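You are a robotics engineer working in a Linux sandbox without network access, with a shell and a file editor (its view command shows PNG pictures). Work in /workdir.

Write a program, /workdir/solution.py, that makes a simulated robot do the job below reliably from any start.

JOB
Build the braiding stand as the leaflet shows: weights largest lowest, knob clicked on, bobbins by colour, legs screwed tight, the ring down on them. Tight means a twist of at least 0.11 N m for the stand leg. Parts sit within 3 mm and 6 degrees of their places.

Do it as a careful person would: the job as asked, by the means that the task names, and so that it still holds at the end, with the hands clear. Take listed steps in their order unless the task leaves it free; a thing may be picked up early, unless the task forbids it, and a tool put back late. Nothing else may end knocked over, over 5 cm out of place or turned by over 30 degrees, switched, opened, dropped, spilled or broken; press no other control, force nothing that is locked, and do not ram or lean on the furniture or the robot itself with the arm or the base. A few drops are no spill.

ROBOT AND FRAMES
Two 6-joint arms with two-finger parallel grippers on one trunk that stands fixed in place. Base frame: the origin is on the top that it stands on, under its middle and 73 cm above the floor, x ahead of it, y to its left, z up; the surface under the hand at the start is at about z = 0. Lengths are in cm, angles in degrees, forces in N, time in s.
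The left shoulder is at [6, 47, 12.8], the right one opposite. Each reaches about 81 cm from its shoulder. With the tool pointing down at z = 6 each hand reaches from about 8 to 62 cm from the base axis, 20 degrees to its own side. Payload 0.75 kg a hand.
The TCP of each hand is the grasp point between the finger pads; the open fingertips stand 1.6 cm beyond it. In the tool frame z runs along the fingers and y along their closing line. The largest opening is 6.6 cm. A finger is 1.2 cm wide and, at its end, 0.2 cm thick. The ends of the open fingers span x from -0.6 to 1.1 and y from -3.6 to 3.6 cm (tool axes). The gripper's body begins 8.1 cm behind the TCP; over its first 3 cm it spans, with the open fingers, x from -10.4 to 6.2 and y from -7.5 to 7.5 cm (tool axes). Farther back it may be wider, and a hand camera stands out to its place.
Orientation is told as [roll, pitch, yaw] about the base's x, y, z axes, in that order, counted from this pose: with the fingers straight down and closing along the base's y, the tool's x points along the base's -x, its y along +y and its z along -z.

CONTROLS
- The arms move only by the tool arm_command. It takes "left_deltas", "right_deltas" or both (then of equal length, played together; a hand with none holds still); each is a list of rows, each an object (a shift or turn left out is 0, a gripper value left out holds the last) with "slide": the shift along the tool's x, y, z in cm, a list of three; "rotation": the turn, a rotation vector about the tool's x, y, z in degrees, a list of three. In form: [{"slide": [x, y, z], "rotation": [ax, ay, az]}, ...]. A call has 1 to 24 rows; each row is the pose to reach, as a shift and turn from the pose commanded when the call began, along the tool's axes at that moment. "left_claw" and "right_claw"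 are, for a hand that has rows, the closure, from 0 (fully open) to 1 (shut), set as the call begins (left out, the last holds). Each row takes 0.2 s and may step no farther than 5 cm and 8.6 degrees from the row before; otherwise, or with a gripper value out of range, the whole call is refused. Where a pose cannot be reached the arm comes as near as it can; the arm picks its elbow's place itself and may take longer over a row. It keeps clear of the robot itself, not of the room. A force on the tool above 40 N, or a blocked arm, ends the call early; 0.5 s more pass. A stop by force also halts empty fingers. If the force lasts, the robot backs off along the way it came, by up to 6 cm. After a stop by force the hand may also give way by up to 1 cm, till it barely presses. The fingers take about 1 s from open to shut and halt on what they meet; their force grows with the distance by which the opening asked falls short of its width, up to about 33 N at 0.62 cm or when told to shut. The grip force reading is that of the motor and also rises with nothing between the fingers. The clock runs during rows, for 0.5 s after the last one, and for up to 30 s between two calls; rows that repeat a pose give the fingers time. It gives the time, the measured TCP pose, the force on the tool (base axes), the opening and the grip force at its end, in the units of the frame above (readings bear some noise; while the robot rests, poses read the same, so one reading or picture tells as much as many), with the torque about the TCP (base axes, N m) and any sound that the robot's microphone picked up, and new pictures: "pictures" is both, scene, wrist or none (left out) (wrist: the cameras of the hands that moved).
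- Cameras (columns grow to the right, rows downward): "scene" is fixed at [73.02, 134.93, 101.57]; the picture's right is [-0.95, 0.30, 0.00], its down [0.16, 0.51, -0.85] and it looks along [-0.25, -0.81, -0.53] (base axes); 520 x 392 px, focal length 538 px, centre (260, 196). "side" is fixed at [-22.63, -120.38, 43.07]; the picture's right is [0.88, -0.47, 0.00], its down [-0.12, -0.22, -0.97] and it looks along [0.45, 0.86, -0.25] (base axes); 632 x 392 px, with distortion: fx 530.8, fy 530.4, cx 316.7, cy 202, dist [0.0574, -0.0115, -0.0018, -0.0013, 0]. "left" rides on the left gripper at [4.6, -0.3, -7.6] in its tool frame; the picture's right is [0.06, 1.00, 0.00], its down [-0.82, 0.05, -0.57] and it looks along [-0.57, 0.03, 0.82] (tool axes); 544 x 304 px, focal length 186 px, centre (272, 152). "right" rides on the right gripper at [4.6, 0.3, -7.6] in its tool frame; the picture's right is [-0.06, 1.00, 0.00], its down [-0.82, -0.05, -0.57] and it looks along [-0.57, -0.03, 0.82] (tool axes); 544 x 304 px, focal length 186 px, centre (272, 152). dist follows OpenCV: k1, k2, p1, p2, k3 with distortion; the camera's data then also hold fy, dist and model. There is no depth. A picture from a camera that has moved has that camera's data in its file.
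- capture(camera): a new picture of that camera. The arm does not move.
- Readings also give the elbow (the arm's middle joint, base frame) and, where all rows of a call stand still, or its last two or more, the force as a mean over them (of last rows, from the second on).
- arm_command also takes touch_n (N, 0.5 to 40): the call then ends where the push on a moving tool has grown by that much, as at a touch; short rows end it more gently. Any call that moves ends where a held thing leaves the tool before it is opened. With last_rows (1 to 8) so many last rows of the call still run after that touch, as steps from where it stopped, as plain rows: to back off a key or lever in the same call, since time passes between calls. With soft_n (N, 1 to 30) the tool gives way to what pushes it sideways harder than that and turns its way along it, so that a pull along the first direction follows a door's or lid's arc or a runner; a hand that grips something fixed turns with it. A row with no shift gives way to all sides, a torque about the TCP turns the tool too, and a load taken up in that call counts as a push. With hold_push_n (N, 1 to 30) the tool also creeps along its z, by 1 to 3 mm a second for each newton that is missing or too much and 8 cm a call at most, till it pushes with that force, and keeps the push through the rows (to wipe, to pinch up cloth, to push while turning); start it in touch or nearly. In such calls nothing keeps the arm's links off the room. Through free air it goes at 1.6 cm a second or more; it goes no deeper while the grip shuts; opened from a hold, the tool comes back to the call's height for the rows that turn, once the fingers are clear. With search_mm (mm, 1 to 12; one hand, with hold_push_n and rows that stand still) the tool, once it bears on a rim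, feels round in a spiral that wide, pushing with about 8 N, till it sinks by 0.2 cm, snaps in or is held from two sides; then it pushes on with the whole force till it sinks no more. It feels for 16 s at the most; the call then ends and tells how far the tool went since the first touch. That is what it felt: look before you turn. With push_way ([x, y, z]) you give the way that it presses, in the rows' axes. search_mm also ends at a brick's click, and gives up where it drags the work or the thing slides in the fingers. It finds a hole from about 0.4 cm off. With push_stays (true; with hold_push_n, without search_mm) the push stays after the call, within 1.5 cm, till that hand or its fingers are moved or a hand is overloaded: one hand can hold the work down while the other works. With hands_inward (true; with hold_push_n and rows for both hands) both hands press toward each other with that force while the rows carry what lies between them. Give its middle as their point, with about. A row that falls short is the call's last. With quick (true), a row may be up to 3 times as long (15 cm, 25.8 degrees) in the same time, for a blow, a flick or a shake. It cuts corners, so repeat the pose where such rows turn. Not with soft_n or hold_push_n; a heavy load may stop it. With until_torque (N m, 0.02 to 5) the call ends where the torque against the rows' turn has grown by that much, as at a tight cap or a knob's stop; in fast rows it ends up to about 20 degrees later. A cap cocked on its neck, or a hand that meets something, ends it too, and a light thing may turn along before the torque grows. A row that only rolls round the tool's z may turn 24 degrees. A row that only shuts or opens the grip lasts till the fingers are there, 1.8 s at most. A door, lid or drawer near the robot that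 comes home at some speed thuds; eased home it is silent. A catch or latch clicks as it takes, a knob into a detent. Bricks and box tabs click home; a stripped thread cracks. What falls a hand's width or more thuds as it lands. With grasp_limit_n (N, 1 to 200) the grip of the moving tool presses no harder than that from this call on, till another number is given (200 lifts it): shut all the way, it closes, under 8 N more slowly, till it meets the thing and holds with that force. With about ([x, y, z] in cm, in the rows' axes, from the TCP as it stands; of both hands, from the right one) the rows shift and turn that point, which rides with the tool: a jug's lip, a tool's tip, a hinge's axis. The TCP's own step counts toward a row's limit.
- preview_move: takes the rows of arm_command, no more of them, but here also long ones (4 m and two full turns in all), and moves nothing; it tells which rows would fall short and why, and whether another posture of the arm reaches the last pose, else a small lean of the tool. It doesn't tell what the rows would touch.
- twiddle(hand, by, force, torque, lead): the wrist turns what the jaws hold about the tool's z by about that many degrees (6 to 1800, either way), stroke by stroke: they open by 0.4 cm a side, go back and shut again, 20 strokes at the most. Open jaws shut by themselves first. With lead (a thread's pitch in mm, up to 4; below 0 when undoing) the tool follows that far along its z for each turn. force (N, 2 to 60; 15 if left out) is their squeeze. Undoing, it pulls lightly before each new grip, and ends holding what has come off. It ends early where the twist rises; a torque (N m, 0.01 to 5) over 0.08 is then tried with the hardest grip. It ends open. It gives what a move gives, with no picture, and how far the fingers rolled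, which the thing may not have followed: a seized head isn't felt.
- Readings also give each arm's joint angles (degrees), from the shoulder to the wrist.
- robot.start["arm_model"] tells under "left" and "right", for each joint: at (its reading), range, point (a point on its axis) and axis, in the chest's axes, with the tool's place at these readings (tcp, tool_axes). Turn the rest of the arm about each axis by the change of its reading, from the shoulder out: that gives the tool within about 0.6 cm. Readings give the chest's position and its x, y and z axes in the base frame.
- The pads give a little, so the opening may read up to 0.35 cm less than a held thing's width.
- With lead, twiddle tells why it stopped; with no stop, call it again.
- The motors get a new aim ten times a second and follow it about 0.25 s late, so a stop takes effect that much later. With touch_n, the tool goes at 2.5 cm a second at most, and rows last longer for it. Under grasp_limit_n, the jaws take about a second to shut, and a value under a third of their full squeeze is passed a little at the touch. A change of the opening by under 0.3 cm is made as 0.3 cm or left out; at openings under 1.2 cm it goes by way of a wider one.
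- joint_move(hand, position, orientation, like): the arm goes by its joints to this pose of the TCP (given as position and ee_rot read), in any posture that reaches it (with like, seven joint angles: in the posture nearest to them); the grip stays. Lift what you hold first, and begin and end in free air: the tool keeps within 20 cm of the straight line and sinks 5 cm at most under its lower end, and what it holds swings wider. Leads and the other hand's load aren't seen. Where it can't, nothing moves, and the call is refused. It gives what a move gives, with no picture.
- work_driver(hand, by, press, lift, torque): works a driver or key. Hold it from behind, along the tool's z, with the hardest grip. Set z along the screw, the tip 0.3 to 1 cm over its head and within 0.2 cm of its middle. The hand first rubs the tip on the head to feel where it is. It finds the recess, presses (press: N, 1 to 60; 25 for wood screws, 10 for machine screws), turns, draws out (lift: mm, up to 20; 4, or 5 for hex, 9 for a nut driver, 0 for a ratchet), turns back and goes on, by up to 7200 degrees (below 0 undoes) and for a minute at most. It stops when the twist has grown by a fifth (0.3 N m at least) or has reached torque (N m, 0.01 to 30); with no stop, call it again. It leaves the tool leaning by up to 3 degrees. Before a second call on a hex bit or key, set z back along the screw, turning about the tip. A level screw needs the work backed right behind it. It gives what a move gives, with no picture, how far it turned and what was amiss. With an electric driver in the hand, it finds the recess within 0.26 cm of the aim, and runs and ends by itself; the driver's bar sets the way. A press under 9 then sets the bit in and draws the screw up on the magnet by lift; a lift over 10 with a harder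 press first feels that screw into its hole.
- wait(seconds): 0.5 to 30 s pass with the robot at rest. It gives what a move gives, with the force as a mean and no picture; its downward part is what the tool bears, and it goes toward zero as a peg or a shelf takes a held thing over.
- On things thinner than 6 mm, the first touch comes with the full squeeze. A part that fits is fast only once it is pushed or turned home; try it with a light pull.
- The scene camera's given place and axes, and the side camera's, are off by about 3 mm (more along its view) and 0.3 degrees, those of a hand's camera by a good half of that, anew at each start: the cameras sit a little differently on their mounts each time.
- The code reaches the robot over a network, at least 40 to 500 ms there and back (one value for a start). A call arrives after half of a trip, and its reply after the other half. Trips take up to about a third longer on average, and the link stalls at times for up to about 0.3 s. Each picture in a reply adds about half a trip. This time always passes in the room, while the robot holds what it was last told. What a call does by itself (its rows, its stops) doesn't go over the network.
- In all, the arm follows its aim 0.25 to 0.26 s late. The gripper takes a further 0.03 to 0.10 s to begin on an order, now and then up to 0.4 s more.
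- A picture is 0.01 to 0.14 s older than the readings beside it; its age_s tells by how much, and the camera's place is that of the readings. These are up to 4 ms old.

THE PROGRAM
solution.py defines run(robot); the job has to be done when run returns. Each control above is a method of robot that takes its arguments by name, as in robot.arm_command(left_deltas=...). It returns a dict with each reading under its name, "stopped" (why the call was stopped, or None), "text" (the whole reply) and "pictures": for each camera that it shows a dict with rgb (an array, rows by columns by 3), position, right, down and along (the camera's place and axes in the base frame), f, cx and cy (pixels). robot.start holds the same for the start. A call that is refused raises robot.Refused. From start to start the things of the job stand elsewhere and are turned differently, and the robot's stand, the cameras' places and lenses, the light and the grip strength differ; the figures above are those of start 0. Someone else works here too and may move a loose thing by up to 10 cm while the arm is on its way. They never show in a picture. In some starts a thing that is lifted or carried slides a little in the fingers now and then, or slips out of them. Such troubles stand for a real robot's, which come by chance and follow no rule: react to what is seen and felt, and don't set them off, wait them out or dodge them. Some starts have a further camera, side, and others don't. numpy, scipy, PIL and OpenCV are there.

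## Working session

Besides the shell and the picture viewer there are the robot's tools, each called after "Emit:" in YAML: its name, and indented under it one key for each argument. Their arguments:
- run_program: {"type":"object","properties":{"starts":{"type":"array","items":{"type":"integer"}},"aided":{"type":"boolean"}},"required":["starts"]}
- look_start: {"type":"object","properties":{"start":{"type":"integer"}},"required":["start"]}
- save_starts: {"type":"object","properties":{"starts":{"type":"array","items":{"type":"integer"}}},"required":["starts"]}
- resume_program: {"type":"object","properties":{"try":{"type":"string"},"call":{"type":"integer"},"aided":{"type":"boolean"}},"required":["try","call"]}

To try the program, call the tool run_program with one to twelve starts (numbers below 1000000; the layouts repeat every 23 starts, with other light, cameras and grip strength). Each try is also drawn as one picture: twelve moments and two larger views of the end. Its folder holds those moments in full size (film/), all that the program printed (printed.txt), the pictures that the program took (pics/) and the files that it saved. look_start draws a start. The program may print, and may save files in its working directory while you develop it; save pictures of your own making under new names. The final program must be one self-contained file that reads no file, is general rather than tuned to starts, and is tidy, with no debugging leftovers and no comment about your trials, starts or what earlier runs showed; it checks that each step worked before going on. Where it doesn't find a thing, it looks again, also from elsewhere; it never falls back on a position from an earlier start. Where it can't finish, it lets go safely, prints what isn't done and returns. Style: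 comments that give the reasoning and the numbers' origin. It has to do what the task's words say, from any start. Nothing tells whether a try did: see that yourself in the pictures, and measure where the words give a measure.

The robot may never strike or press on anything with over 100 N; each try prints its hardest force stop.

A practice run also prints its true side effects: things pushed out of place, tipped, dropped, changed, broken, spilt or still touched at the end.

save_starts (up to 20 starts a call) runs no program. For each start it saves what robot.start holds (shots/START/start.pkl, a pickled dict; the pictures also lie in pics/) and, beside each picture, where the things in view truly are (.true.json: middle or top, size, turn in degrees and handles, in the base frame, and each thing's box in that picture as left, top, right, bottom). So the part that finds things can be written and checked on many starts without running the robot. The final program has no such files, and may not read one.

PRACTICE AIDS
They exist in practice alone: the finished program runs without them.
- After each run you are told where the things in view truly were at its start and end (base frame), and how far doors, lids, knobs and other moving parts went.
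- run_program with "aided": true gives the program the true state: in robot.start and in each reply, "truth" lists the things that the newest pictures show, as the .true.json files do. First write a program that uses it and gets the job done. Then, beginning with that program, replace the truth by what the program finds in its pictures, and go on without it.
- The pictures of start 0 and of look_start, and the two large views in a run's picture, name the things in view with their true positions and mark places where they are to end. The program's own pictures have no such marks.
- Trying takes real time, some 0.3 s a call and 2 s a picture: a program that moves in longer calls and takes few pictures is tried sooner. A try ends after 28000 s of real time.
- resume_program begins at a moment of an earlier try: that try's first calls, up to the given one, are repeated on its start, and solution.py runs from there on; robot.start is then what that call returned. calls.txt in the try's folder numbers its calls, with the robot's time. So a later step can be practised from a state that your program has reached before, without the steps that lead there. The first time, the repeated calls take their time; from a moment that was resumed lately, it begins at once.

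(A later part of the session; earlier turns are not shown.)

```bash
cd /workdir && cat src/e_*.py src/f_*.py src/g_*.py
```

```text
# ---------------------------------------------------------------- the loose parts

class Kind:
    """A sort of part: its looks and the ways to hold it. Its origin is the middle of its underside."""

    def __init__(self, name, radius, height, pieces, grasps, width=None):
        self.name, self.radius, self.height, self.pieces = name, radius, height, pieces
        self.plain = [piece for piece in pieces if not piece.fine]      # what shows from afar
        self.grasps = grasps                    # poses of the tool in the part's frame
        self.width = width or 2 * radius        # between the fingers
        self.opening = min(OPEN, self.width + 1.6)
        levels = np.linspace(0, height, 2 + int(height / 3))
        self.points = lathe([(radius, z) for z in levels], sides=8 + int(3 * radius))

    def middle(self, frame):
        return carry(frame, self.height / 2 * UP)

    def resting(self, place, axes):
        """The frame with these axes in which the part rests on a level top, its middle over a place."""
        rise = self.height / 2 * abs(axes[2, 2]) + self.radius * norm(axes[:2, 2])
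        return pose(place + rise * UP - self.height / 2 * axes[:, 2], axes)

    def settled(self, frame):
        """A fitted frame with its y axis made level, and upright or on its side if it nearly is."""
        tilt = tilt_of(frame)
        if abs(wrap(tilt, 90)) < 7:
            tilt = 90 * round(tilt / 90)
        axes = rot_z(bearing(frame[:, 2 if tilt % 180 else 0])) @ rot_y(tilt)
        return pose(self.middle(frame) - self.height / 2 * axes[:, 2], axes)

    def ends(self, frame):
        """The frames that tell this pose: a lying weight or bobbin may be stood on either end."""
        if self in (KNOB, LEG) or tilt_of(frame) < 70:
            return [frame]
        return [frame, frame @ pose(self.height * UP, rot_y(180) @ rot_z(180))]

    def alike(self, frame, other):
        """Of all frames that tell this pose, the nearest to another."""
        frame = max(self.ends(frame), key=lambda end: end[:, 2] @ other[:, 2])
        twist = bearing(frame[:3, :3].T @ other[:3, 0])
        return frame @ pose(axes=rot_z(twist - wrap(twist, 90) if self is RING else twist))

    def side_grasps(self, tilt):
        """Grasps for a part that has toppled, the hand leaning so as to turn it as far as it can.

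        The tips pass its axis, but stay 0.35 cm above what it lies on.
        """
        return [grasp(tilt - lean, .55 * self.height, max(0, TIP + .35 - self.radius))
                for lean in ((38,) if self is LEG else (13, 20, 28)) if tilt - lean > LEANS[-1]]


def grasp(lean, height, depth, aside=0.):
    """The tool's pose that pinches a part at this height, `depth` beyond the TCP."""
    axes = tool_axes(0, lean)
    return pose((0, aside, height) - depth * axes[:, 2], axes)


# Leaning the hand, with the part upright, adds up to 9 cm of reach.
LEANS = (0, 8, 15, 22, 28)


def low_grasps(height, depth, aside=0., leans=LEANS):
    """Grasps near the table; they rise with the lean so that the tips' corners stay 0.25 cm up."""
    return [grasp(lean, height + .006 * lean, depth, aside) for lean in leans]


def disc(radius, bottom, top, bevel=.06, sides=40):
    return lathe([(radius - bevel, bottom), (radius, bottom + bevel), (radius, top - bevel),
                  (radius - bevel, top)], sides=sides)


def mark(radius, height, colour, least, at=(0, 0), trust=1., fine=False):
    return Piece(lathe([(radius, height)], (*at, 0)), colour, least, trust, 1, fine, 1 if height else -1)


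def weight(name, diameter):
    pieces = [Piece(disc(diameter / 2, 0, 1.2), ANY, .1), mark(diameter / 2 - .04, 1.2, ANY, .1, trust=.3),
              mark(.475, 1.2, -BRIGHT, .1)]
    return Kind(name + ' weight', diameter / 2, 1.2, pieces, low_grasps(.8, 1.1))


def bobbin(name, label):
    """Two wooden flanges with thread between them, and a round label of the thread's colour on top."""
    pieces = [Piece(disc(1.7, 2.8, 3.6), ANY, .1),
              Piece(disc(1.56, .9, 2.8, .01), label - .5 * BRIGHT, .1, fine=True),
              Piece(disc(1.7, 0, .7), WOODEN, .05, trust=.3), mark(1.66, 3.6, ANY, .1, trust=.3),
              mark(1.467, 3.6, label, .1, fine=True), mark(.635, 3.6, -label, .1, fine=True),
              mark(.37, 3.6, -BRIGHT, .15)]
    return Kind(name + ' bobbin', 1.7, 3.6, pieces, [grasp(lean, 3., 0) for lean in LEANS])


WEIGHTS = [weight('largest', 4.8), weight('large', 4.1), weight('small', 3.4), weight('smallest', 2.7)]
KNOB = Kind('knob', 1.1, 2.2, [Piece(lathe([(1.1, 0), (1.1, 1.6), (.95, 2), (.6, 2.2)]), 2 * GREYER - BRIGHT),
                               mark(.42, 0, -BRIGHT, .1)], low_grasps(1.1, .9))
BOBBINS = {colour: bobbin(colour, label) for colour, label in
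           dict(yellow=WARMER, red=REDDER, green=-REDDER, blue=-WARMER).items()}

RACK_TOP, LEG_SHOULDER = 1.4, 13.
# The more the hand leans the lower it holds a leg, or else the foot would leave the picture.
LEG = Kind('leg', 1.1, 14.5, [Piece(disc(1.1, 0, LEG_SHOULDER, .03), REDDER - .3 * BRIGHT),
                              Piece(lathe([(.58, LEG_SHOULDER), (.58, 14.2), (.4, 14.5)]), ANY),
                              Piece(lathe([(1.08, LEG_SHOULDER)]), ANY, trust=.3), mark(.4, 14.5, ANY, .08)],
           [grasp(lean, 11 - lean / 16, 0) for lean in (0, 8, 15, 20, 24)])

# The ring is too wide for the fingers: they take it by its wall, one of them in the bore.
RING_RIM, RING_BORE = 8.05, 2.5
RING_HOLES = [2, 3, 4, 5]       # among its pieces
RING = Kind('ring', RING_RIM, 1.6,
            [Piece(disc(RING_RIM, 0, 1.6, sides=96), WOODEN, .04, layer=-1), mark(RING_BORE, 1.6, ANY, .06)]
            + [mark(.65, 1.6, -BRIGHT, .1, at, 2.) for at in STUDS],
            [tool for side in (-1, 1) for tool in low_grasps(.9, 1., side * (RING_RIM + RING_BORE) / 2, LEANS[:4])],
            RING_RIM - RING_BORE)

KIT = WEIGHTS + [KNOB] + [kind for kind in BOBBINS.values() for _ in range(2)] + [LEG] * 4 + [RING]     # in order

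# ---------------------------------------------------------------- finding things from afar

LABEL = lathe([(1.05, 0)], sides=16)     # around a part's hole; there lie both label and brass


def ramp(values, low, high):
    return np.clip((values - low) / (high - low), 0, 1)


def blurred(values, sigma):
    return cv2.GaussianBlur(values.astype(np.float32), (0, 0), sigma)


def clearance(places, cylinders):
    """The distance from each place to the nearest of the cylinders (x, y, radius, ...)."""
    return (cdist(places[:, :2], cylinders[:, :2]) - cylinders[:, 2]).min(1, initial=np.inf)


def peaks(score, least, apart):
    """Indices of the local maxima above a bound, the highest first."""
    top = cv2.dilate(score.astype(np.float32), np.ones((2 * apart + 1,) * 2, np.uint8))
    found = np.argwhere((score.astype(np.float32) >= top) & (score > least))
    return sorted(map(tuple, found), key=lambda at: -score[at])


def match_wood(views, height, shape, yaws, avoid=None):
    """Place and yaw at which a flat wooden shape best explains the views, and the share explained.

    shape(x, y) is 1 on the wood and negative where bare table has to show around it.
    """
    places = grid(height)
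    votes, count = np.zeros(places.shape[:2]), np.zeros(places.shape[:2])
    for view in views:
        tints, seen = view.tints(places)
        votes += seen * (2 * ramp(tints @ WOODEN, .03, .13) - 1)
        count += seen
    wood = (votes / np.maximum(count, 1)).astype(np.float32)
    if avoid is not None:
        wood[norm(places[..., :2] - avoid[:2], axis=2) < BOARD] = -1
    patch, best = grid(0, (-20, 20.1), (-20, 20.1)), (-np.inf,)
    for yaw in yaws:
        x, y, _ = np.moveaxis(patch @ rot_z(yaw), 2, 0)
        template = shape(x, y).astype(np.float32)
        score = cv2.filter2D(wood, -1, template, borderType=cv2.BORDER_CONSTANT) / abs(template).sum()
        at = np.unravel_index(score.argmax(), score.shape)
        best = max(best, (score[at], *places[at][:2], yaw))
    return np.array(best[1:]), best[0]


def board_shape(x, y):
    out = np.maximum(abs(x), abs(y)) - BOARD
    return (out < 0) - 1. * ((out > 0) & (out < 2.5))


def ring_shape(x, y):
    r = np.hypot(x, y)
    return ((r > RING_BORE) & (r < RING.radius)) - 2. * (r < RING_BORE) - 1. * ((r > RING.radius) & (r < 10))


def find_ring(views, base):
    """The ring's pose on the table, or None."""
    place, score = match_wood(views, RING.height, ring_shape, [0], base[:3, 3])
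    if score < .35:
        return None
    found = []
    for view in views:
        for yaw in range(0, 90, 15):
            fit = view.fit_placed(RING.pieces, pose((*place[:2], 0), rot_z(yaw)),
                                  spread_of((.7, .7, .2), (.2, .2, 8)), (6, 4, 3, 2))
            found.append((fit.count * fit.share(RING_HOLES), fit.frame))
    worth, frame = max(found, key=lambda item: item[0])
    return frame if worth > 20 else None


def find_legs(views):
    """Places of upright legs: columns that look red-brown from foot to top in every view."""
    votes = count = 0
    for view in views:
        for height in (4, 7, 10, 13):
            tints, seen = view.tints(grid(height))
            votes, count = votes + seen * ramp(tints @ REDDER, .25, .45), count + seen
    score = blurred(votes / (count + .5), 1.2)
    return [(grid(0)[at], score[at]) for at in peaks(score, .6, 6)]


def stands_free(view, kind, place):
    """The share of bare table on a line 0.6 cm outside the part's outline."""
    back = inverse(view.camera) @ pose(place)
    points, _ = view.outline(back, lathe([(kind.radius + .6, 0), (kind.radius + .6, kind.height)]), 2)
    pixels = view.pixels(carry(back, points))
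    columns, rows = pixels[view.shows(pixels)].round().astype(int).T
    return view.bare[rows, columns].sum() / (len(rows) + 1)


def kinds_by_colour(view, points):
    """The kinds of weight or bobbin that the colour at these points allows."""
    tints = view.tints(points[None])[0][0]
    red, warm = tints @ REDDER, tints @ WARMER
    reddish = red > np.maximum(.3, .65 * warm)
    glare = tints @ BRIGHT > min(.15, np.log(240) - view.table @ BRIGHT)
    brassy = (warm > .25) | glare & (red > .02)
    for kinds, agree in (([BOBBINS['blue']], warm < -.15), ([BOBBINS['green']], (red < -.04) & (warm > -.05)),
                         ([BOBBINS['red']], reddish), (WEIGHTS + [BOBBINS['yellow']], brassy)):
        if agree.mean() > .8:
            return kinds
    return []


def suspects(view):
    """(kind, place) pairs worth a fit: a small part has a hole in a coloured ring, or is dark."""
    step, level = .2, 2.4
    eye = view.camera[:3, 3]
    places = grid(level, step=step)
    tints, seen = view.tints(places)
    seen = (blurred(seen, .5 / step) > .97) & (norm(places - eye, axis=2) < 52)
    radius = norm(grid(0, (-1.4, 1.5), (-1.4, 1.5), step), axis=2)
    ring, core = (radius > .8) & (radius < 1.3), radius < .45
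    contrast = cv2.filter2D(tints, -1, ring / ring.sum() - core / core.sum())
    holes = (peaks(np.hypot(contrast @ REDDER, contrast @ WARMER) * seen, .06, 2)
             + peaks(contrast @ BRIGHT * seen, .12, 2))
    plastic = tints @ KNOB.pieces[0].colour
    blobs = blurred(plastic, .8 / step) - blurred(plastic, 2 / step)
    found = [(at, kind, kind.height) for at in set(holes) for kind in kinds_by_colour(view, LABEL + places[at])]
    found += [(at, KNOB, KNOB.height / 2) for at in peaks(blobs * seen, .08, 6) if abs(tints[at] @ WARMER) < .2]
    for at, kind, height in found:
        place = (eye + (places[at] - eye) * (height - eye[2]) / (level - eye[2])) * [1, 1, 0]
        if stands_free(view, kind, place) > .5:
            yield kind, place


def fit_standing(view, place, pieces, step):
    """The best of nine fits of an upright part that start `step` apart around a place."""
    spread = spread_of((.7, .7, .15), (.2, .2, .01))
    return max((view.fit_placed(pieces, pose(place), spread, (view.span(step, place), 2, 2), aside)
                for aside in box((0, -step, step), (0, -step, step), (0,))), key=Fit.share)


def worth_of(kind, fit):
    """From afar a bobbin's rings blur into each other, and even a true one shares only 0.7."""
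    return min(.9, fit.share() + .2) if kind in BOBBINS.values() else fit.share()


def sightings(view):
    """(worth, kind, place) of what may be small parts in a view from afar; they may overlap."""
    for kind, place in suspects(view):
        fit = (fit_standing(view, place, kind.plain, .4) if kind is KNOB
               else view.fit_placed(kind.plain, pose(place), spread_of((.3, .3, .15), (.2, .2, .01)), (2, 2)))
        if worth_of(kind, fit) > .55:
            yield worth_of(kind, fit) * stands_free(view, kind, place), kind, fit.frame[:3, 3]


def find_parts(views):
    """Merges the views' sightings; a part is the surer the more of the views in reach show it."""
    groups = []
    for worth, kind, place in sorted((s for view in views for s in sightings(view)), key=lambda s: -s[0]):
        group = next((g for g in groups if g[0] is kind and norm((g[1] - place)[:2]) < .8), None)
        if group:
            group[2].append(worth)
        else:
            groups.append((kind, place, [worth]))
    found = []
    for kind, place, worths in groups:
        chances = sum(view.has_in_sight(place + kind.height * UP, kind.radius + .3) for view in views)
        found.append((np.mean(worths[:2]) * min(1, len(worths) / (chances + .5)) ** .25, kind, place))
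    return sorted(found, key=lambda item: -item[0])


def find_clutter(views, known):
    """Upright cylinders (x, y, radius, top) for the leaflet and the wall, and for all small strangers.

    A spot is free where a third of the near views see bare table on it.
    """
    places, seen, bare = grid(0, step=1.), 0, 0
    for view in views:
        tints, in_view = view.tints(places)
        in_view &= norm(places - view.camera[:3, 3], axis=2) < 52
        glare = (tints + view.table).max(2) > np.log(240)       # sunlit table loses its green
        green = (blurred(tints @ GREYER, .6) < .03) & (abs(tints @ WARMER) < .15)
        seen, bare = seen + in_view, bare + (in_view & (green | glare))
    table, x, places = bare > seen / 3, places[..., 0], places[..., :2]
    solid = (seen > 0) & ~table & (clearance(places.reshape(-1, 2), known) > 2).reshape(x.shape)
    solid = cv2.morphologyEx(np.uint8(solid), cv2.MORPH_OPEN, np.ones((2, 2), np.uint8))
    _, labels, stats, _ = cv2.connectedComponentsWithStats(cv2.dilate(solid, np.ones((3, 3), np.uint8)))
    # The leaflet hides all behind it, but leans back: it rises by less than 1.6 cm for each cm.
    large = (solid > 0) & (stats[labels, cv2.CC_STAT_AREA] > 250)
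    behind = np.cumsum(np.maximum.accumulate(large, axis=0), axis=0)
    sparse = np.indices(x.shape).sum(0) % 2 == 0
    leaflet = np.dstack([places, np.ones(x.shape), np.minimum(1.6 * behind, 30)])[sparse & (behind > 0)]
    # The wall rises where the table ends, and its sill stands out by 5 cm.
    wall = [(np.percentile(x[table], 99.9) + 4.5, y, 10, 60) for y in range(-70, 60, 4)]
    strangers = [(*at, 1, 11) for at in places[sparse & (solid > 0) & (behind == 0)]]
    return np.vstack([leaflet, wall]), np.reshape(strangers, (-1, 4))


# ---------------------------------------------------------------- finding what has fallen

def support(base, places):
    """The height of the table or the board under these places."""
    return BOARD_TOP * (abs(carry(inverse(base), places))[..., :2].max(-1) < BOARD)


def strays(views, base, known):
    """Places, clear of the known cylinders, where something small looks like neither table nor board."""
    places, votes, count = grid(1.4, step=.3), 0, 0
    places[..., 2] += support(base, places)
    scales = np.c_[REDDER / .15, WARMER / .25, BRIGHT / .6]     # how much shade and grain change each
    for view in views:
        tints, seen = view.tints(places)
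        seen &= norm(places - view.camera[:3, 3], axis=2) < 45
        board = tints[seen & (places[..., 2] > BOARD_TOP)]
        odd = norm(tints @ scales, axis=2)
        if len(board) > 200:
            odd = np.minimum(odd, norm((tints - np.median(board, axis=0)) @ scales, axis=2))
        votes, count = votes + seen * ramp(odd, .6, 1.2), count + seen
    odd, found = votes / (count + .3), []
    odd[odd > 0] *= clearance(places[odd > 0], known) > .4
    for at in peaks(blurred(odd, 1.7) - blurred(odd, 12), .27, 3):
        if all(norm(places[at] - place) > 1.2 for place in found):
            found.append(places[at])
    return found


def fit_through(views, pieces, frame, spread):
    """Fits a model in one view after the other, each going on from what the earlier ones showed."""
    fits = []
    for view in views:
        fits.append(view.fit_placed(pieces, frame, spread, (view.span(.45, frame[:3, 3]), 3, 2, 2)))
        # Even when calibrated, two views disagree by about 0.15 cm.
        frame, spread = fits[-1].frame, fits[-1].spread + spread_of((.15, .15, .03), .1)
    return Fit(frame, spread, np.concatenate([fit.which for fit in fits]), np.concatenate([fit.good for fit in fits]))


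def has_its_colour(view, kind, frame):
    """Whether the end or the side that faces the camera has this kind's colour."""
    if kind in (KNOB, LEG):
        return True
    eye = carry(inverse(frame), view.camera[:3, 3])
    side = lathe([(kind.radius - .1, kind.height * level) for level in (.4, .5, .6)])
    side = side[side[:, :2] @ eye[:2] > .7 * kind.radius * norm(eye[:2])]
    return kind in kinds_by_colour(view, carry(frame, LABEL + kind.height * UP if eye[2] > .6 * norm(eye) else side))


def fit_fallen(views, kind, place, propped, hints=()):
    """The best fit of a part that lies in any way on the level top at a place, or None.

    It rests on an end or on its side, unless something is near on which it may be `propped`.
    """
    views = sorted((view for view in views if view.has_in_sight(place + UP, .5)),
                   key=lambda view: norm(view.camera[:3, 3] - place))[:3]
    if not views:
        return None
    frames, starts = list(hints), []
    for tilt in np.arange(0, 181 if kind is KNOB else 91, 22.5 if propped else 90):
        count = 1 + int(max(17, 5 * kind.height) * heading(tilt)[1])    # so that its ends step by 0.6 cm
        frames += [kind.resting(place, rot_z(360 * k / count) @ rot_y(tilt)) for k in range(count)]
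    for frame in frames:
        score, frame = views[0].sweep(frame, kind.pieces, max(1.8, .4 * kind.height))
        if has_its_colour(views[0], kind, frame):
            starts.append((score, frame))
    starts = [frame for _, frame in sorted(starts, key=lambda start: -start[0])]
    resting = [kind.resting((*kind.middle(frame)[:2], place[2]), frame[:3, :3])
               for frame in starts if abs(wrap(tilt_of(frame), 90)) < 1]
    views = views[:1] + views[::-1]
    fits = [(1, fit_through(views, kind.pieces, frame, spread_of((.5, .5, .12), (1.5, 1.5, 10))))
            for frame in resting[:7]]
    for frame in starts[:7] if propped else []:
        fit = fit_through(views, kind.pieces, frame, spread_of((.5, .5, 1), 12))
        if carry(fit.frame, kind.points)[:, 2].min() > -.4:
            fits.append((.92, fit))     # with more freedom it has to fit better
    return max(fits, key=lambda item: item[0] * item[1].merit())[1] if fits else None


# ---------------------------------------------------------------- keeping clear and in reach

# Obstacles are upright cylinders (x, y, radius, top). These are the robot's own post and the arms' feet,
# with the room that it keeps around them according to preview_move.
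ROBOT = [(-1, 0, 6.5, 11), (-6, 0, 5, 99)] + [(5.8, y, r, top) for y in (-47, 47) for r, top in ((11, 8.8), (6.5, 18))]
FINGERTIPS = np.array([0, 0, TIP])
YAWS = np.arange(0, 360, 15)


def hand_points(width):
    """Points on the hand's outside in the tool's frame, from its data sheet and its own pictures."""
    finger = []
    for z in np.linspace(TIP, -7, 9):
        root = min(1, (TIP - z) / 5.9)
        finger.append(box(np.array([-1, 0, 1]) * (.6 + 2.2 * root), width / 2 + np.array([0, .2 + 2.4 * root]), (z,)))
    finger = np.vstack(finger)
    rail = box((-2.2, 2.2), np.linspace(-7.5, 7.5, 11), (-7.5,))
    camera = box((4.2, 6.2), (-1, 1), (-7.6,))
    housing = box((-11, -9, -7, -5), (-2.3, 0, 2.3), (-8.3, -12.5))
    return np.vstack([finger, finger * [1, -1, 1], rail, camera, housing, lathe([(3.5, -13), (3.5, -20)], sides=8)])


def crowding(tool, points, obstacles):
    """A cost that begins 2 cm from an obstacle and grows steeply under 0.5 cm."""
    at = carry(tool, points)
    near = obstacles[(norm(obstacles[:, :2] - tool[:2, 3], axis=1) < obstacles[:, 2] + 20)
                     & (obstacles[:, 3] > at[:, 2].min() - 2)]
    gaps = np.maximum(cdist(at[:, :2], near[:, :2]) - near[:, 2], at[:, 2:] - near[:, 3]).min(0)
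    costs = .5 * np.maximum(2 - gaps, 0) ** 2 + 30 * np.maximum(.5 - gaps, 0)
    return np.sort(costs)[-3:].sum()


def strain(arm, tool):
    """A cost for postures that work badly: a stretched elbow or a straight wrist magnify all errors."""
    if arm.margin(tool) < 2:
        return np.inf
    q = arm.readings_for(tool)
    return (max(0, 55 - q[2]) / 12) ** 2 + (max(0, 30 - q[4]) / 10) ** 2 + (q[5] / 170) ** 2


def stance_costs(arm, kind, hold, frames, rise, obstacles):
    """For each frame, the cost of holding a part there and of hovering over it."""
    points, costs = hand_points(kind.opening), []
    for frame in frames:
        tool = frame @ hold
        cost = max(strain(arm, raised(tool, rise)), strain(arm, tool))
        if cost == np.inf or carry(tool, points[points[:, 2] < -5])[:, 2].min() < .8:   # its body on the table
            costs.append(np.inf)
        else:       # best is an upright hand with both fingertips at one height
            costs.append(cost + crowding(tool, points, obstacles)
                         + ((180 - tilt_of(tool)) / 20) ** 2 + (tool[2, 1] / .14) ** 2)
    return np.array(costs)


def set_downs(kind, hold, target):
    """For each of YAWS, the frame in which a part so held is let go at an upright target.

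    The hand can lean by 52 degrees before its camera nears the table. A part that was taken from its
    side is then still tipped by up to 25; it rights itself from up to 41.
    """
    tip = turn(max(0, 180 - tilt_of(hold) - 52) * hold[:3, 1])
    return [kind.resting(target[:3, 3], target[:3, :3] @ rot_z(yaw) @ tip) for yaw in YAWS]


class Move:
    """A way to carry a part: the arm, the tool's pose in the part's frame, and that frame at both ends."""

    def __init__(self, cost=np.inf, arm=None, hold=None, source=None, target=None):
        self.cost, self.arm, self.hold, self.source, self.target = cost, arm, hold, source, target


def best_move(arms, kind, frame, target, rise, obstacles):
    """The cheapest Move between two frames; `rise` is how far over the target the part must hover."""
    best = Move()
    # Round parts may be turned at will; the ring's holes only line up at each quarter turn.
    allowed = (YAWS[:, None] - YAWS) % 90 == 0 if kind is RING else True
    for arm, source in product(arms, kind.ends(frame)):
        sources = [source @ pose(axes=rot_z(yaw)) for yaw in YAWS]
        # With the hand on its side no picture would guide it onto a peg, but the table will do.
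        for hold in kind.grasps + (kind.side_grasps(tilt_of(source)) if target[2, 3] == 0 else []):
            taking = stance_costs(arm, kind, hold, sources, 3, obstacles)
            if taking.min() >= best.cost:
                continue
            targets = set_downs(kind, hold, target)
            costs = np.where(allowed, taking[:, None] + stance_costs(arm, kind, hold, targets, rise, obstacles), np.inf)
            i, k = np.unravel_index(costs.argmin(), costs.shape)
            if costs[i, k] < best.cost:
                spin = pose(axes=rot_z(YAWS[i]))
                best = Move(costs[i, k], arm, spin @ hold, source, targets[k] @ spin.T)
    return best


def within_reach(arm, tool, pivot):
    """Tilts a pose toward the shoulder, about a point of the tool, till the arm can reach it."""
    foot = carry(tool, pivot)
    tilt = pose(foot, turn(-1.5 * np.cross(UP, heading(bearing(foot - arm.shoulder))))) @ pose(-foot)
    for _ in range(35):
        q = arm.readings_for(tool)
        if q[2] > 27 and q[4] < 118:
            break
        tool = tilt @ tool
    return tool


def plumb_line(arm, tool, heights):
    """Joint readings that hold the tool at these heights over a pose, as upright as reach allows."""
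    pivot = arm.held[:3, 3] if arm.load else FINGERTIPS
    return [arm.readings_for(within_reach(arm, raised(tool, height), pivot)) for height in heights]


def find_route(arm, goal, obstacles, lift):
    """Joint readings that lead up by at least `lift`, across and down to a goal, clear of obstacles."""
    points = hand_points(arm.width)
    if arm.load:
        points = np.vstack([points, carry(arm.held, arm.load.points)])

    def cost(q):
        return crowding(arm.tool(q), points, obstacles) + 100 * ((q < arm.LOW - 3) | (q > arm.HIGH + 3)).any()

    def column(tool):
        stops = plumb_line(arm, tool, heights)
        return stops, np.cumsum([cost(q) for q in stops]) + .1 * heights

    heights = np.arange(0, 25, 2.)
    (up, up_costs), (down, down_costs) = column(arm.tool()), column(goal)
    pairs = [(i, k) for i in (0, 1, 2, 3, 5, 7, 9, 12) for k in (0, 1, 2, 3, 5, 7, 9, 12) if heights[i] >= lift]
    least, route = np.inf, None
    for i, k in sorted(pairs, key=lambda pair: up_costs[pair[0]] + down_costs[pair[1]]):
        a, b = up[i], down[k]
        # Straight across in joint space, or with the waist turning first or last.
        for detour, bends in ((0, [a, b]), (1, [a, np.r_[b[0], a[1:]], b]), (1, [a, np.r_[a[0], b[1:]], b])):
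            total = up_costs[i] + down_costs[k] + detour
            for first, second in zip(bends, bends[1:]):
                step = difference(arm.chain(second)[0], arm.chain(first)[0])
                count = 3 + int(norm(step[:3]) / 1.5 + abs(second - first)[5] / 10)
                for q in np.linspace(first, second, count)[1:-1]:
                    total += cost(q) if total < least else 0
            if total < least:
                least, route = total, up[1:i + 1] + bends[1:-1] + down[k::-1]
    log('  route %.1f' % least, len(route))  #D
    return route


def gaze(arm, target, distance, yaw):
    """A pose that shows a place in the middle of the strip which the fingers leave free."""
    for lean in range(0, 50, 5):
        axes = tool_axes(yaw, lean)
        tool = pose(target - distance * axes @ rot_y(-9) @ UP - axes @ arm.lens()[:3, 3], axes)
        if arm.margin(tool) > 5:
            return tool
    return None
```

```bash
cd /workdir && cat src/h_*.py
```

```text
# ---------------------------------------------------------------- what lies where

class Part:
    """A loose part that is thought to stand at a frame; `worth` is how sure that is."""

    def __init__(self, kind, frame, worth):
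        self.kind, self.frame, self.worth = kind, frame, worth

    @property
    def place(self):
        return self.frame[:3, 3]

    def overlaps(self, other):
        return norm((self.place - other.place)[:2]) < self.kind.radius + other.kind.radius - .3


class Bench:
    """The robot's picture of the table, and the moves that keep it up to date."""

    def __init__(self, robot):
        self.left, self.right = self.arms = Arm(robot, 'left'), Arm(robot, 'right')
        self.calibration = Calibration(self.arms)
        self.loose = []             # Parts; the less sure ones may overlap others
        self.seated = []            # (kind, place in the base's frame)
        self.rack = []              # obstacles that stay when the legs have left it
        self.room = self.strangers = np.zeros((0, 4))
        self.ceiling = 17           # the hands stay above this till the table has been surveyed
        self.parked, self.working = set(), self.left

    @property
    def base(self):
        return self.calibration.base

    @property
    def missing(self):
        return KIT[len(self.seated):]

    def obstacles(self, without=None):
        """All that a hand must keep clear of, but for the part that it is after."""
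        solid = [without] if without else []
        for part in sorted(self.loose, key=lambda part: -part.worth):
            if part.worth > .55 and not any(part.overlaps(other) for other in solid):
                solid.append(part)
        rim = [rot_z(90 * k)[:2, :2] @ (BOARD - 1, along) for k in range(4) for along in np.arange(-10.5, 10, 1.5)]
        on_base = np.array([(*at, 1, BOARD_TOP) for at in rim] + [(0, 0, .4, ROD_TOP)]
                           + [(*at, .25, PIN_TOP) for at in PINS] + [(*at, .4, STUD_TOP) for at in STUDS]
                           + [(*place[:2], kind.radius, place[2] + kind.height) for kind, place in self.seated])
        on_base[:, :2] = carry(self.base, on_base[:, :3])[:, :2]
        loose = np.reshape([(*part.place[:2], part.kind.radius, part.place[2] + part.kind.height)
                            for part in solid], (-1, 4))
        unseen = [(0, 0, 999, self.ceiling)] if self.ceiling else []
        return np.vstack([ROBOT + self.rack + unseen, on_base, loose[bool(without):], self.room,
                          self.strangers[clearance(self.strangers, loose) > 2]])

    def travel(self, arm, goal, lift=0):
        """Moves a hand to a pose; the other arm makes room first."""
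        self.park(self.left if arm is self.right else self.right)
        self.parked.discard(arm)
        self.working = arm
        arm.renew_aim()
        arm.tour(find_route(arm, goal, self.obstacles(), lift))

    def park(self, arm):
        """Puts a hand high in front of its own shoulder."""
        if arm not in self.parked:
            self.working = arm
            arm.renew_aim()
            arm.tour(find_route(arm, pose(arm.shoulder + (28, 0, 16), tool_axes(0)), self.obstacles(), 2))
            self.parked.add(arm)

    def views_of(self, arm, aims, distance):
        """Pictures of the table around each (x, y, yaw) that the arm can look at."""
        views = []
        for x, y, yaw in aims:
            tool = gaze(arm, np.array([x, y, 0.]), distance, yaw)
            if tool is not None:
                self.travel(arm, tool)
                if not arm.load:
                    arm.grip(OPEN)
                views.append(arm.look())
        return views

    def find_base(self, arm, doubt, known=True):
        """Finds the board from high up, looking first where it was last seen or in the table's middle."""
        x, y = self.base[:2, 3] if known else (30, 4)
        yaw = bearing(np.array([x, y, 0]) - arm.shoulder)
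        for shift in ((0, 0), (-8, 0), (0, 12), (0, -12), (10, 0), (0, 26), (0, -26)):
            for view in self.views_of(arm, [(x + shift[0], y + shift[1], yaw)], 44):
                place, score = match_wood([view], BOARD_TOP, board_shape, range(0, 90, 3))
                log('board', place, '%.2f' % score)  #D
                if score < (.35 if known else .6):
                    continue
                if known:       # the board looks alike at each quarter turn
                    place[2] = self.calibration.state[32] + wrap(place[2] - self.calibration.state[32], 90)
                    self.calibration.loosen(doubt)
                else:
                    self.calibration.set_base(place, doubt)
                start = inverse(view.camera) @ pose((*place[:2], 0), rot_z(place[2]))
                if self.calibration.observe(view, base_pieces(self.seated), start=start):
                    return view
        raise Failure('the base was not found')

    def calibrate(self, arm):
        """Looks at the base from the postures in which the arm will work on it."""
        centre = self.base[:3, 3]
        yaw = bearing(centre - arm.shoulder)
        views = []
        for back, height, lean, twist in ((8, 22, 0, 0), (4, 15, 0, 0), (5, 14, 0, 65), (5, 14, 0, -65), (8, 12, 30, 0)):
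            tool = pose(centre - back * heading(yaw) + height * UP, tool_axes(yaw + twist, lean))
            for _ in range(30):
                if arm.margin(tool) < 5:
                    tool[:3, 3] -= heading(yaw)
                elif crowding(tool, hand_points(OPEN), self.obstacles()) > 0:
                    tool[2, 3] += 1
            self.travel(arm, tool)
            views.append(arm.look())
            self.calibration.observe(views[-1], base_pieces())
        return views

    def find_triangle(self, views):
        """Turns the base's frame so that the red triangle, 10.5 cm from the rod, lies on its -y side."""
        redness = []
        for quarter in range(4):
            patch = carry(self.base @ pose(axes=rot_z(90 * quarter)), grid(BOARD_TOP, (-2, 2.1), (-10.9, -9.8), .2))
            steps = []
            for view in views:
                colours, seen = view.colours(patch)
                if seen.all():
                    red = (colours @ REDDER).mean(1)
                    steps.append(red[8:13].mean() - max(red[:4].mean(), red[-4:].mean()))
            redness.append(np.median(steps) if steps else 0)
        log('triangle', np.array(redness))  #D
        if max(redness) < .1:
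            raise Failure('the triangle on the base was not found')
        self.calibration.state[32] += 90 * np.argmax(redness)

    def on_table(self, place):
        """False for the base, and for the leaflet with its pictures of the parts."""
        return abs(carry(inverse(self.base), place)).max() > BOARD and clearance(place[None], self.room)[0] > 0

    def forget(self, views, kinds):
        """Drops the parts of these kinds whose places the views show, as they are about to be told anew."""
        def shown(part):
            rim = lathe([(min(part.kind.radius, 2.4), part.kind.height)], part.place, 8)[None]
            return any(view.colours(rim)[1].all() and norm(view.camera[:3, 3] - part.place) < 46 for view in views)
        self.loose = [part for part in self.loose if part.kind not in kinds or not shown(part)]

    def note_small_parts(self, views):
        self.forget(views, WEIGHTS + [KNOB] + list(BOBBINS.values()))
        for worth, kind, place in find_parts(views):
            part = Part(kind, pose(place), worth)
            again = any(other.kind is kind and other.overlaps(part) for other in self.loose)
            if worth > .4 and not again and self.on_table(place):
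                self.loose.append(part)

    def note_large_parts(self, views):
        self.loose = [part for part in self.loose if part.kind not in (LEG, RING)]
        for place, worth in find_legs(views):
            if self.on_table(place):
                self.loose.append(Part(LEG, pose(place + RACK_TOP * UP), worth))
                self.rack += [(*place[:2], 2.8, RACK_TOP), (*place[:2], .4, RACK_TOP + 2.5)]
        ring = find_ring(views, self.base)
        if ring is not None:
            self.loose.append(Part(RING, pose(ring[:3, 3], rot_z(bearing(ring[:, 0]))), 1))

    def survey_left(self, distance=42):
        return self.views_of(self.left, [(42, 28, 0), (28, 28, 0), (14, 28, 0), (20, 28, -45), (22, 36, -90),
                                         (22, 22, -90)], distance)

    def survey_right(self, distance=35):
        """Two sweeps at right angles; the strips are 0.4 of the distance wide and overlap."""
        step = distance / 3.5
        return self.views_of(self.right, [(33, y, 90) for y in np.arange(4, -50, -step)]
                             + [(x, -26, 0) for x in np.arange(58, 2, -step)], distance)

    def explore(self):
        """Calibrates both arms on the base and finds everything on the table."""
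        base_views = [self.find_base(self.left, 5, known=False)]
        left_views = self.survey_left()
        self.note_large_parts(left_views)
        self.ceiling = 5        # with the legs known, only low parts are left to find
        base_views += self.calibrate(self.left)
        base_views += [self.find_base(self.right, .05)] + self.calibrate(self.right)
        self.find_triangle(base_views + left_views)
        self.ceiling = 17
        views = self.survey_right()
        self.rack = []
        self.note_large_parts(left_views)       # once more, with the finished calibration
        self.note_small_parts(views + left_views)
        self.ceiling = None
        known = np.vstack([self.obstacles(), (*self.base[:2, 3], BOARD, 0)])
        self.room, self.strangers = find_clutter(views + left_views, known)
        self.loose = [part for part in self.loose if self.on_table(part.place)]
        show_world(self)  #D

    def search_for(self, kind, near, effort):
        """Looks for a part again: around where it was, then all over the table, then from nearer."""
        if kind in (LEG, RING):
            self.note_large_parts(self.survey_left(42 - 3 * min(effort, 2)))
        elif effort == 0 and near is not None:
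            arm = min(self.arms, key=lambda arm: norm(near - arm.shoulder))
            yaw = bearing(near - arm.shoulder)
            self.note_small_parts(self.views_of(
                arm, [(*(near + along * heading(yaw))[:2], yaw + twist) for along, twist in ((-8, 0), (0, 50), (6, 0))], 32))
        else:
            self.note_small_parts(self.survey_right(35 if effort < 2 else 26) + (self.survey_left() if effort > 1 else []))
        show_world(self)  #D
```

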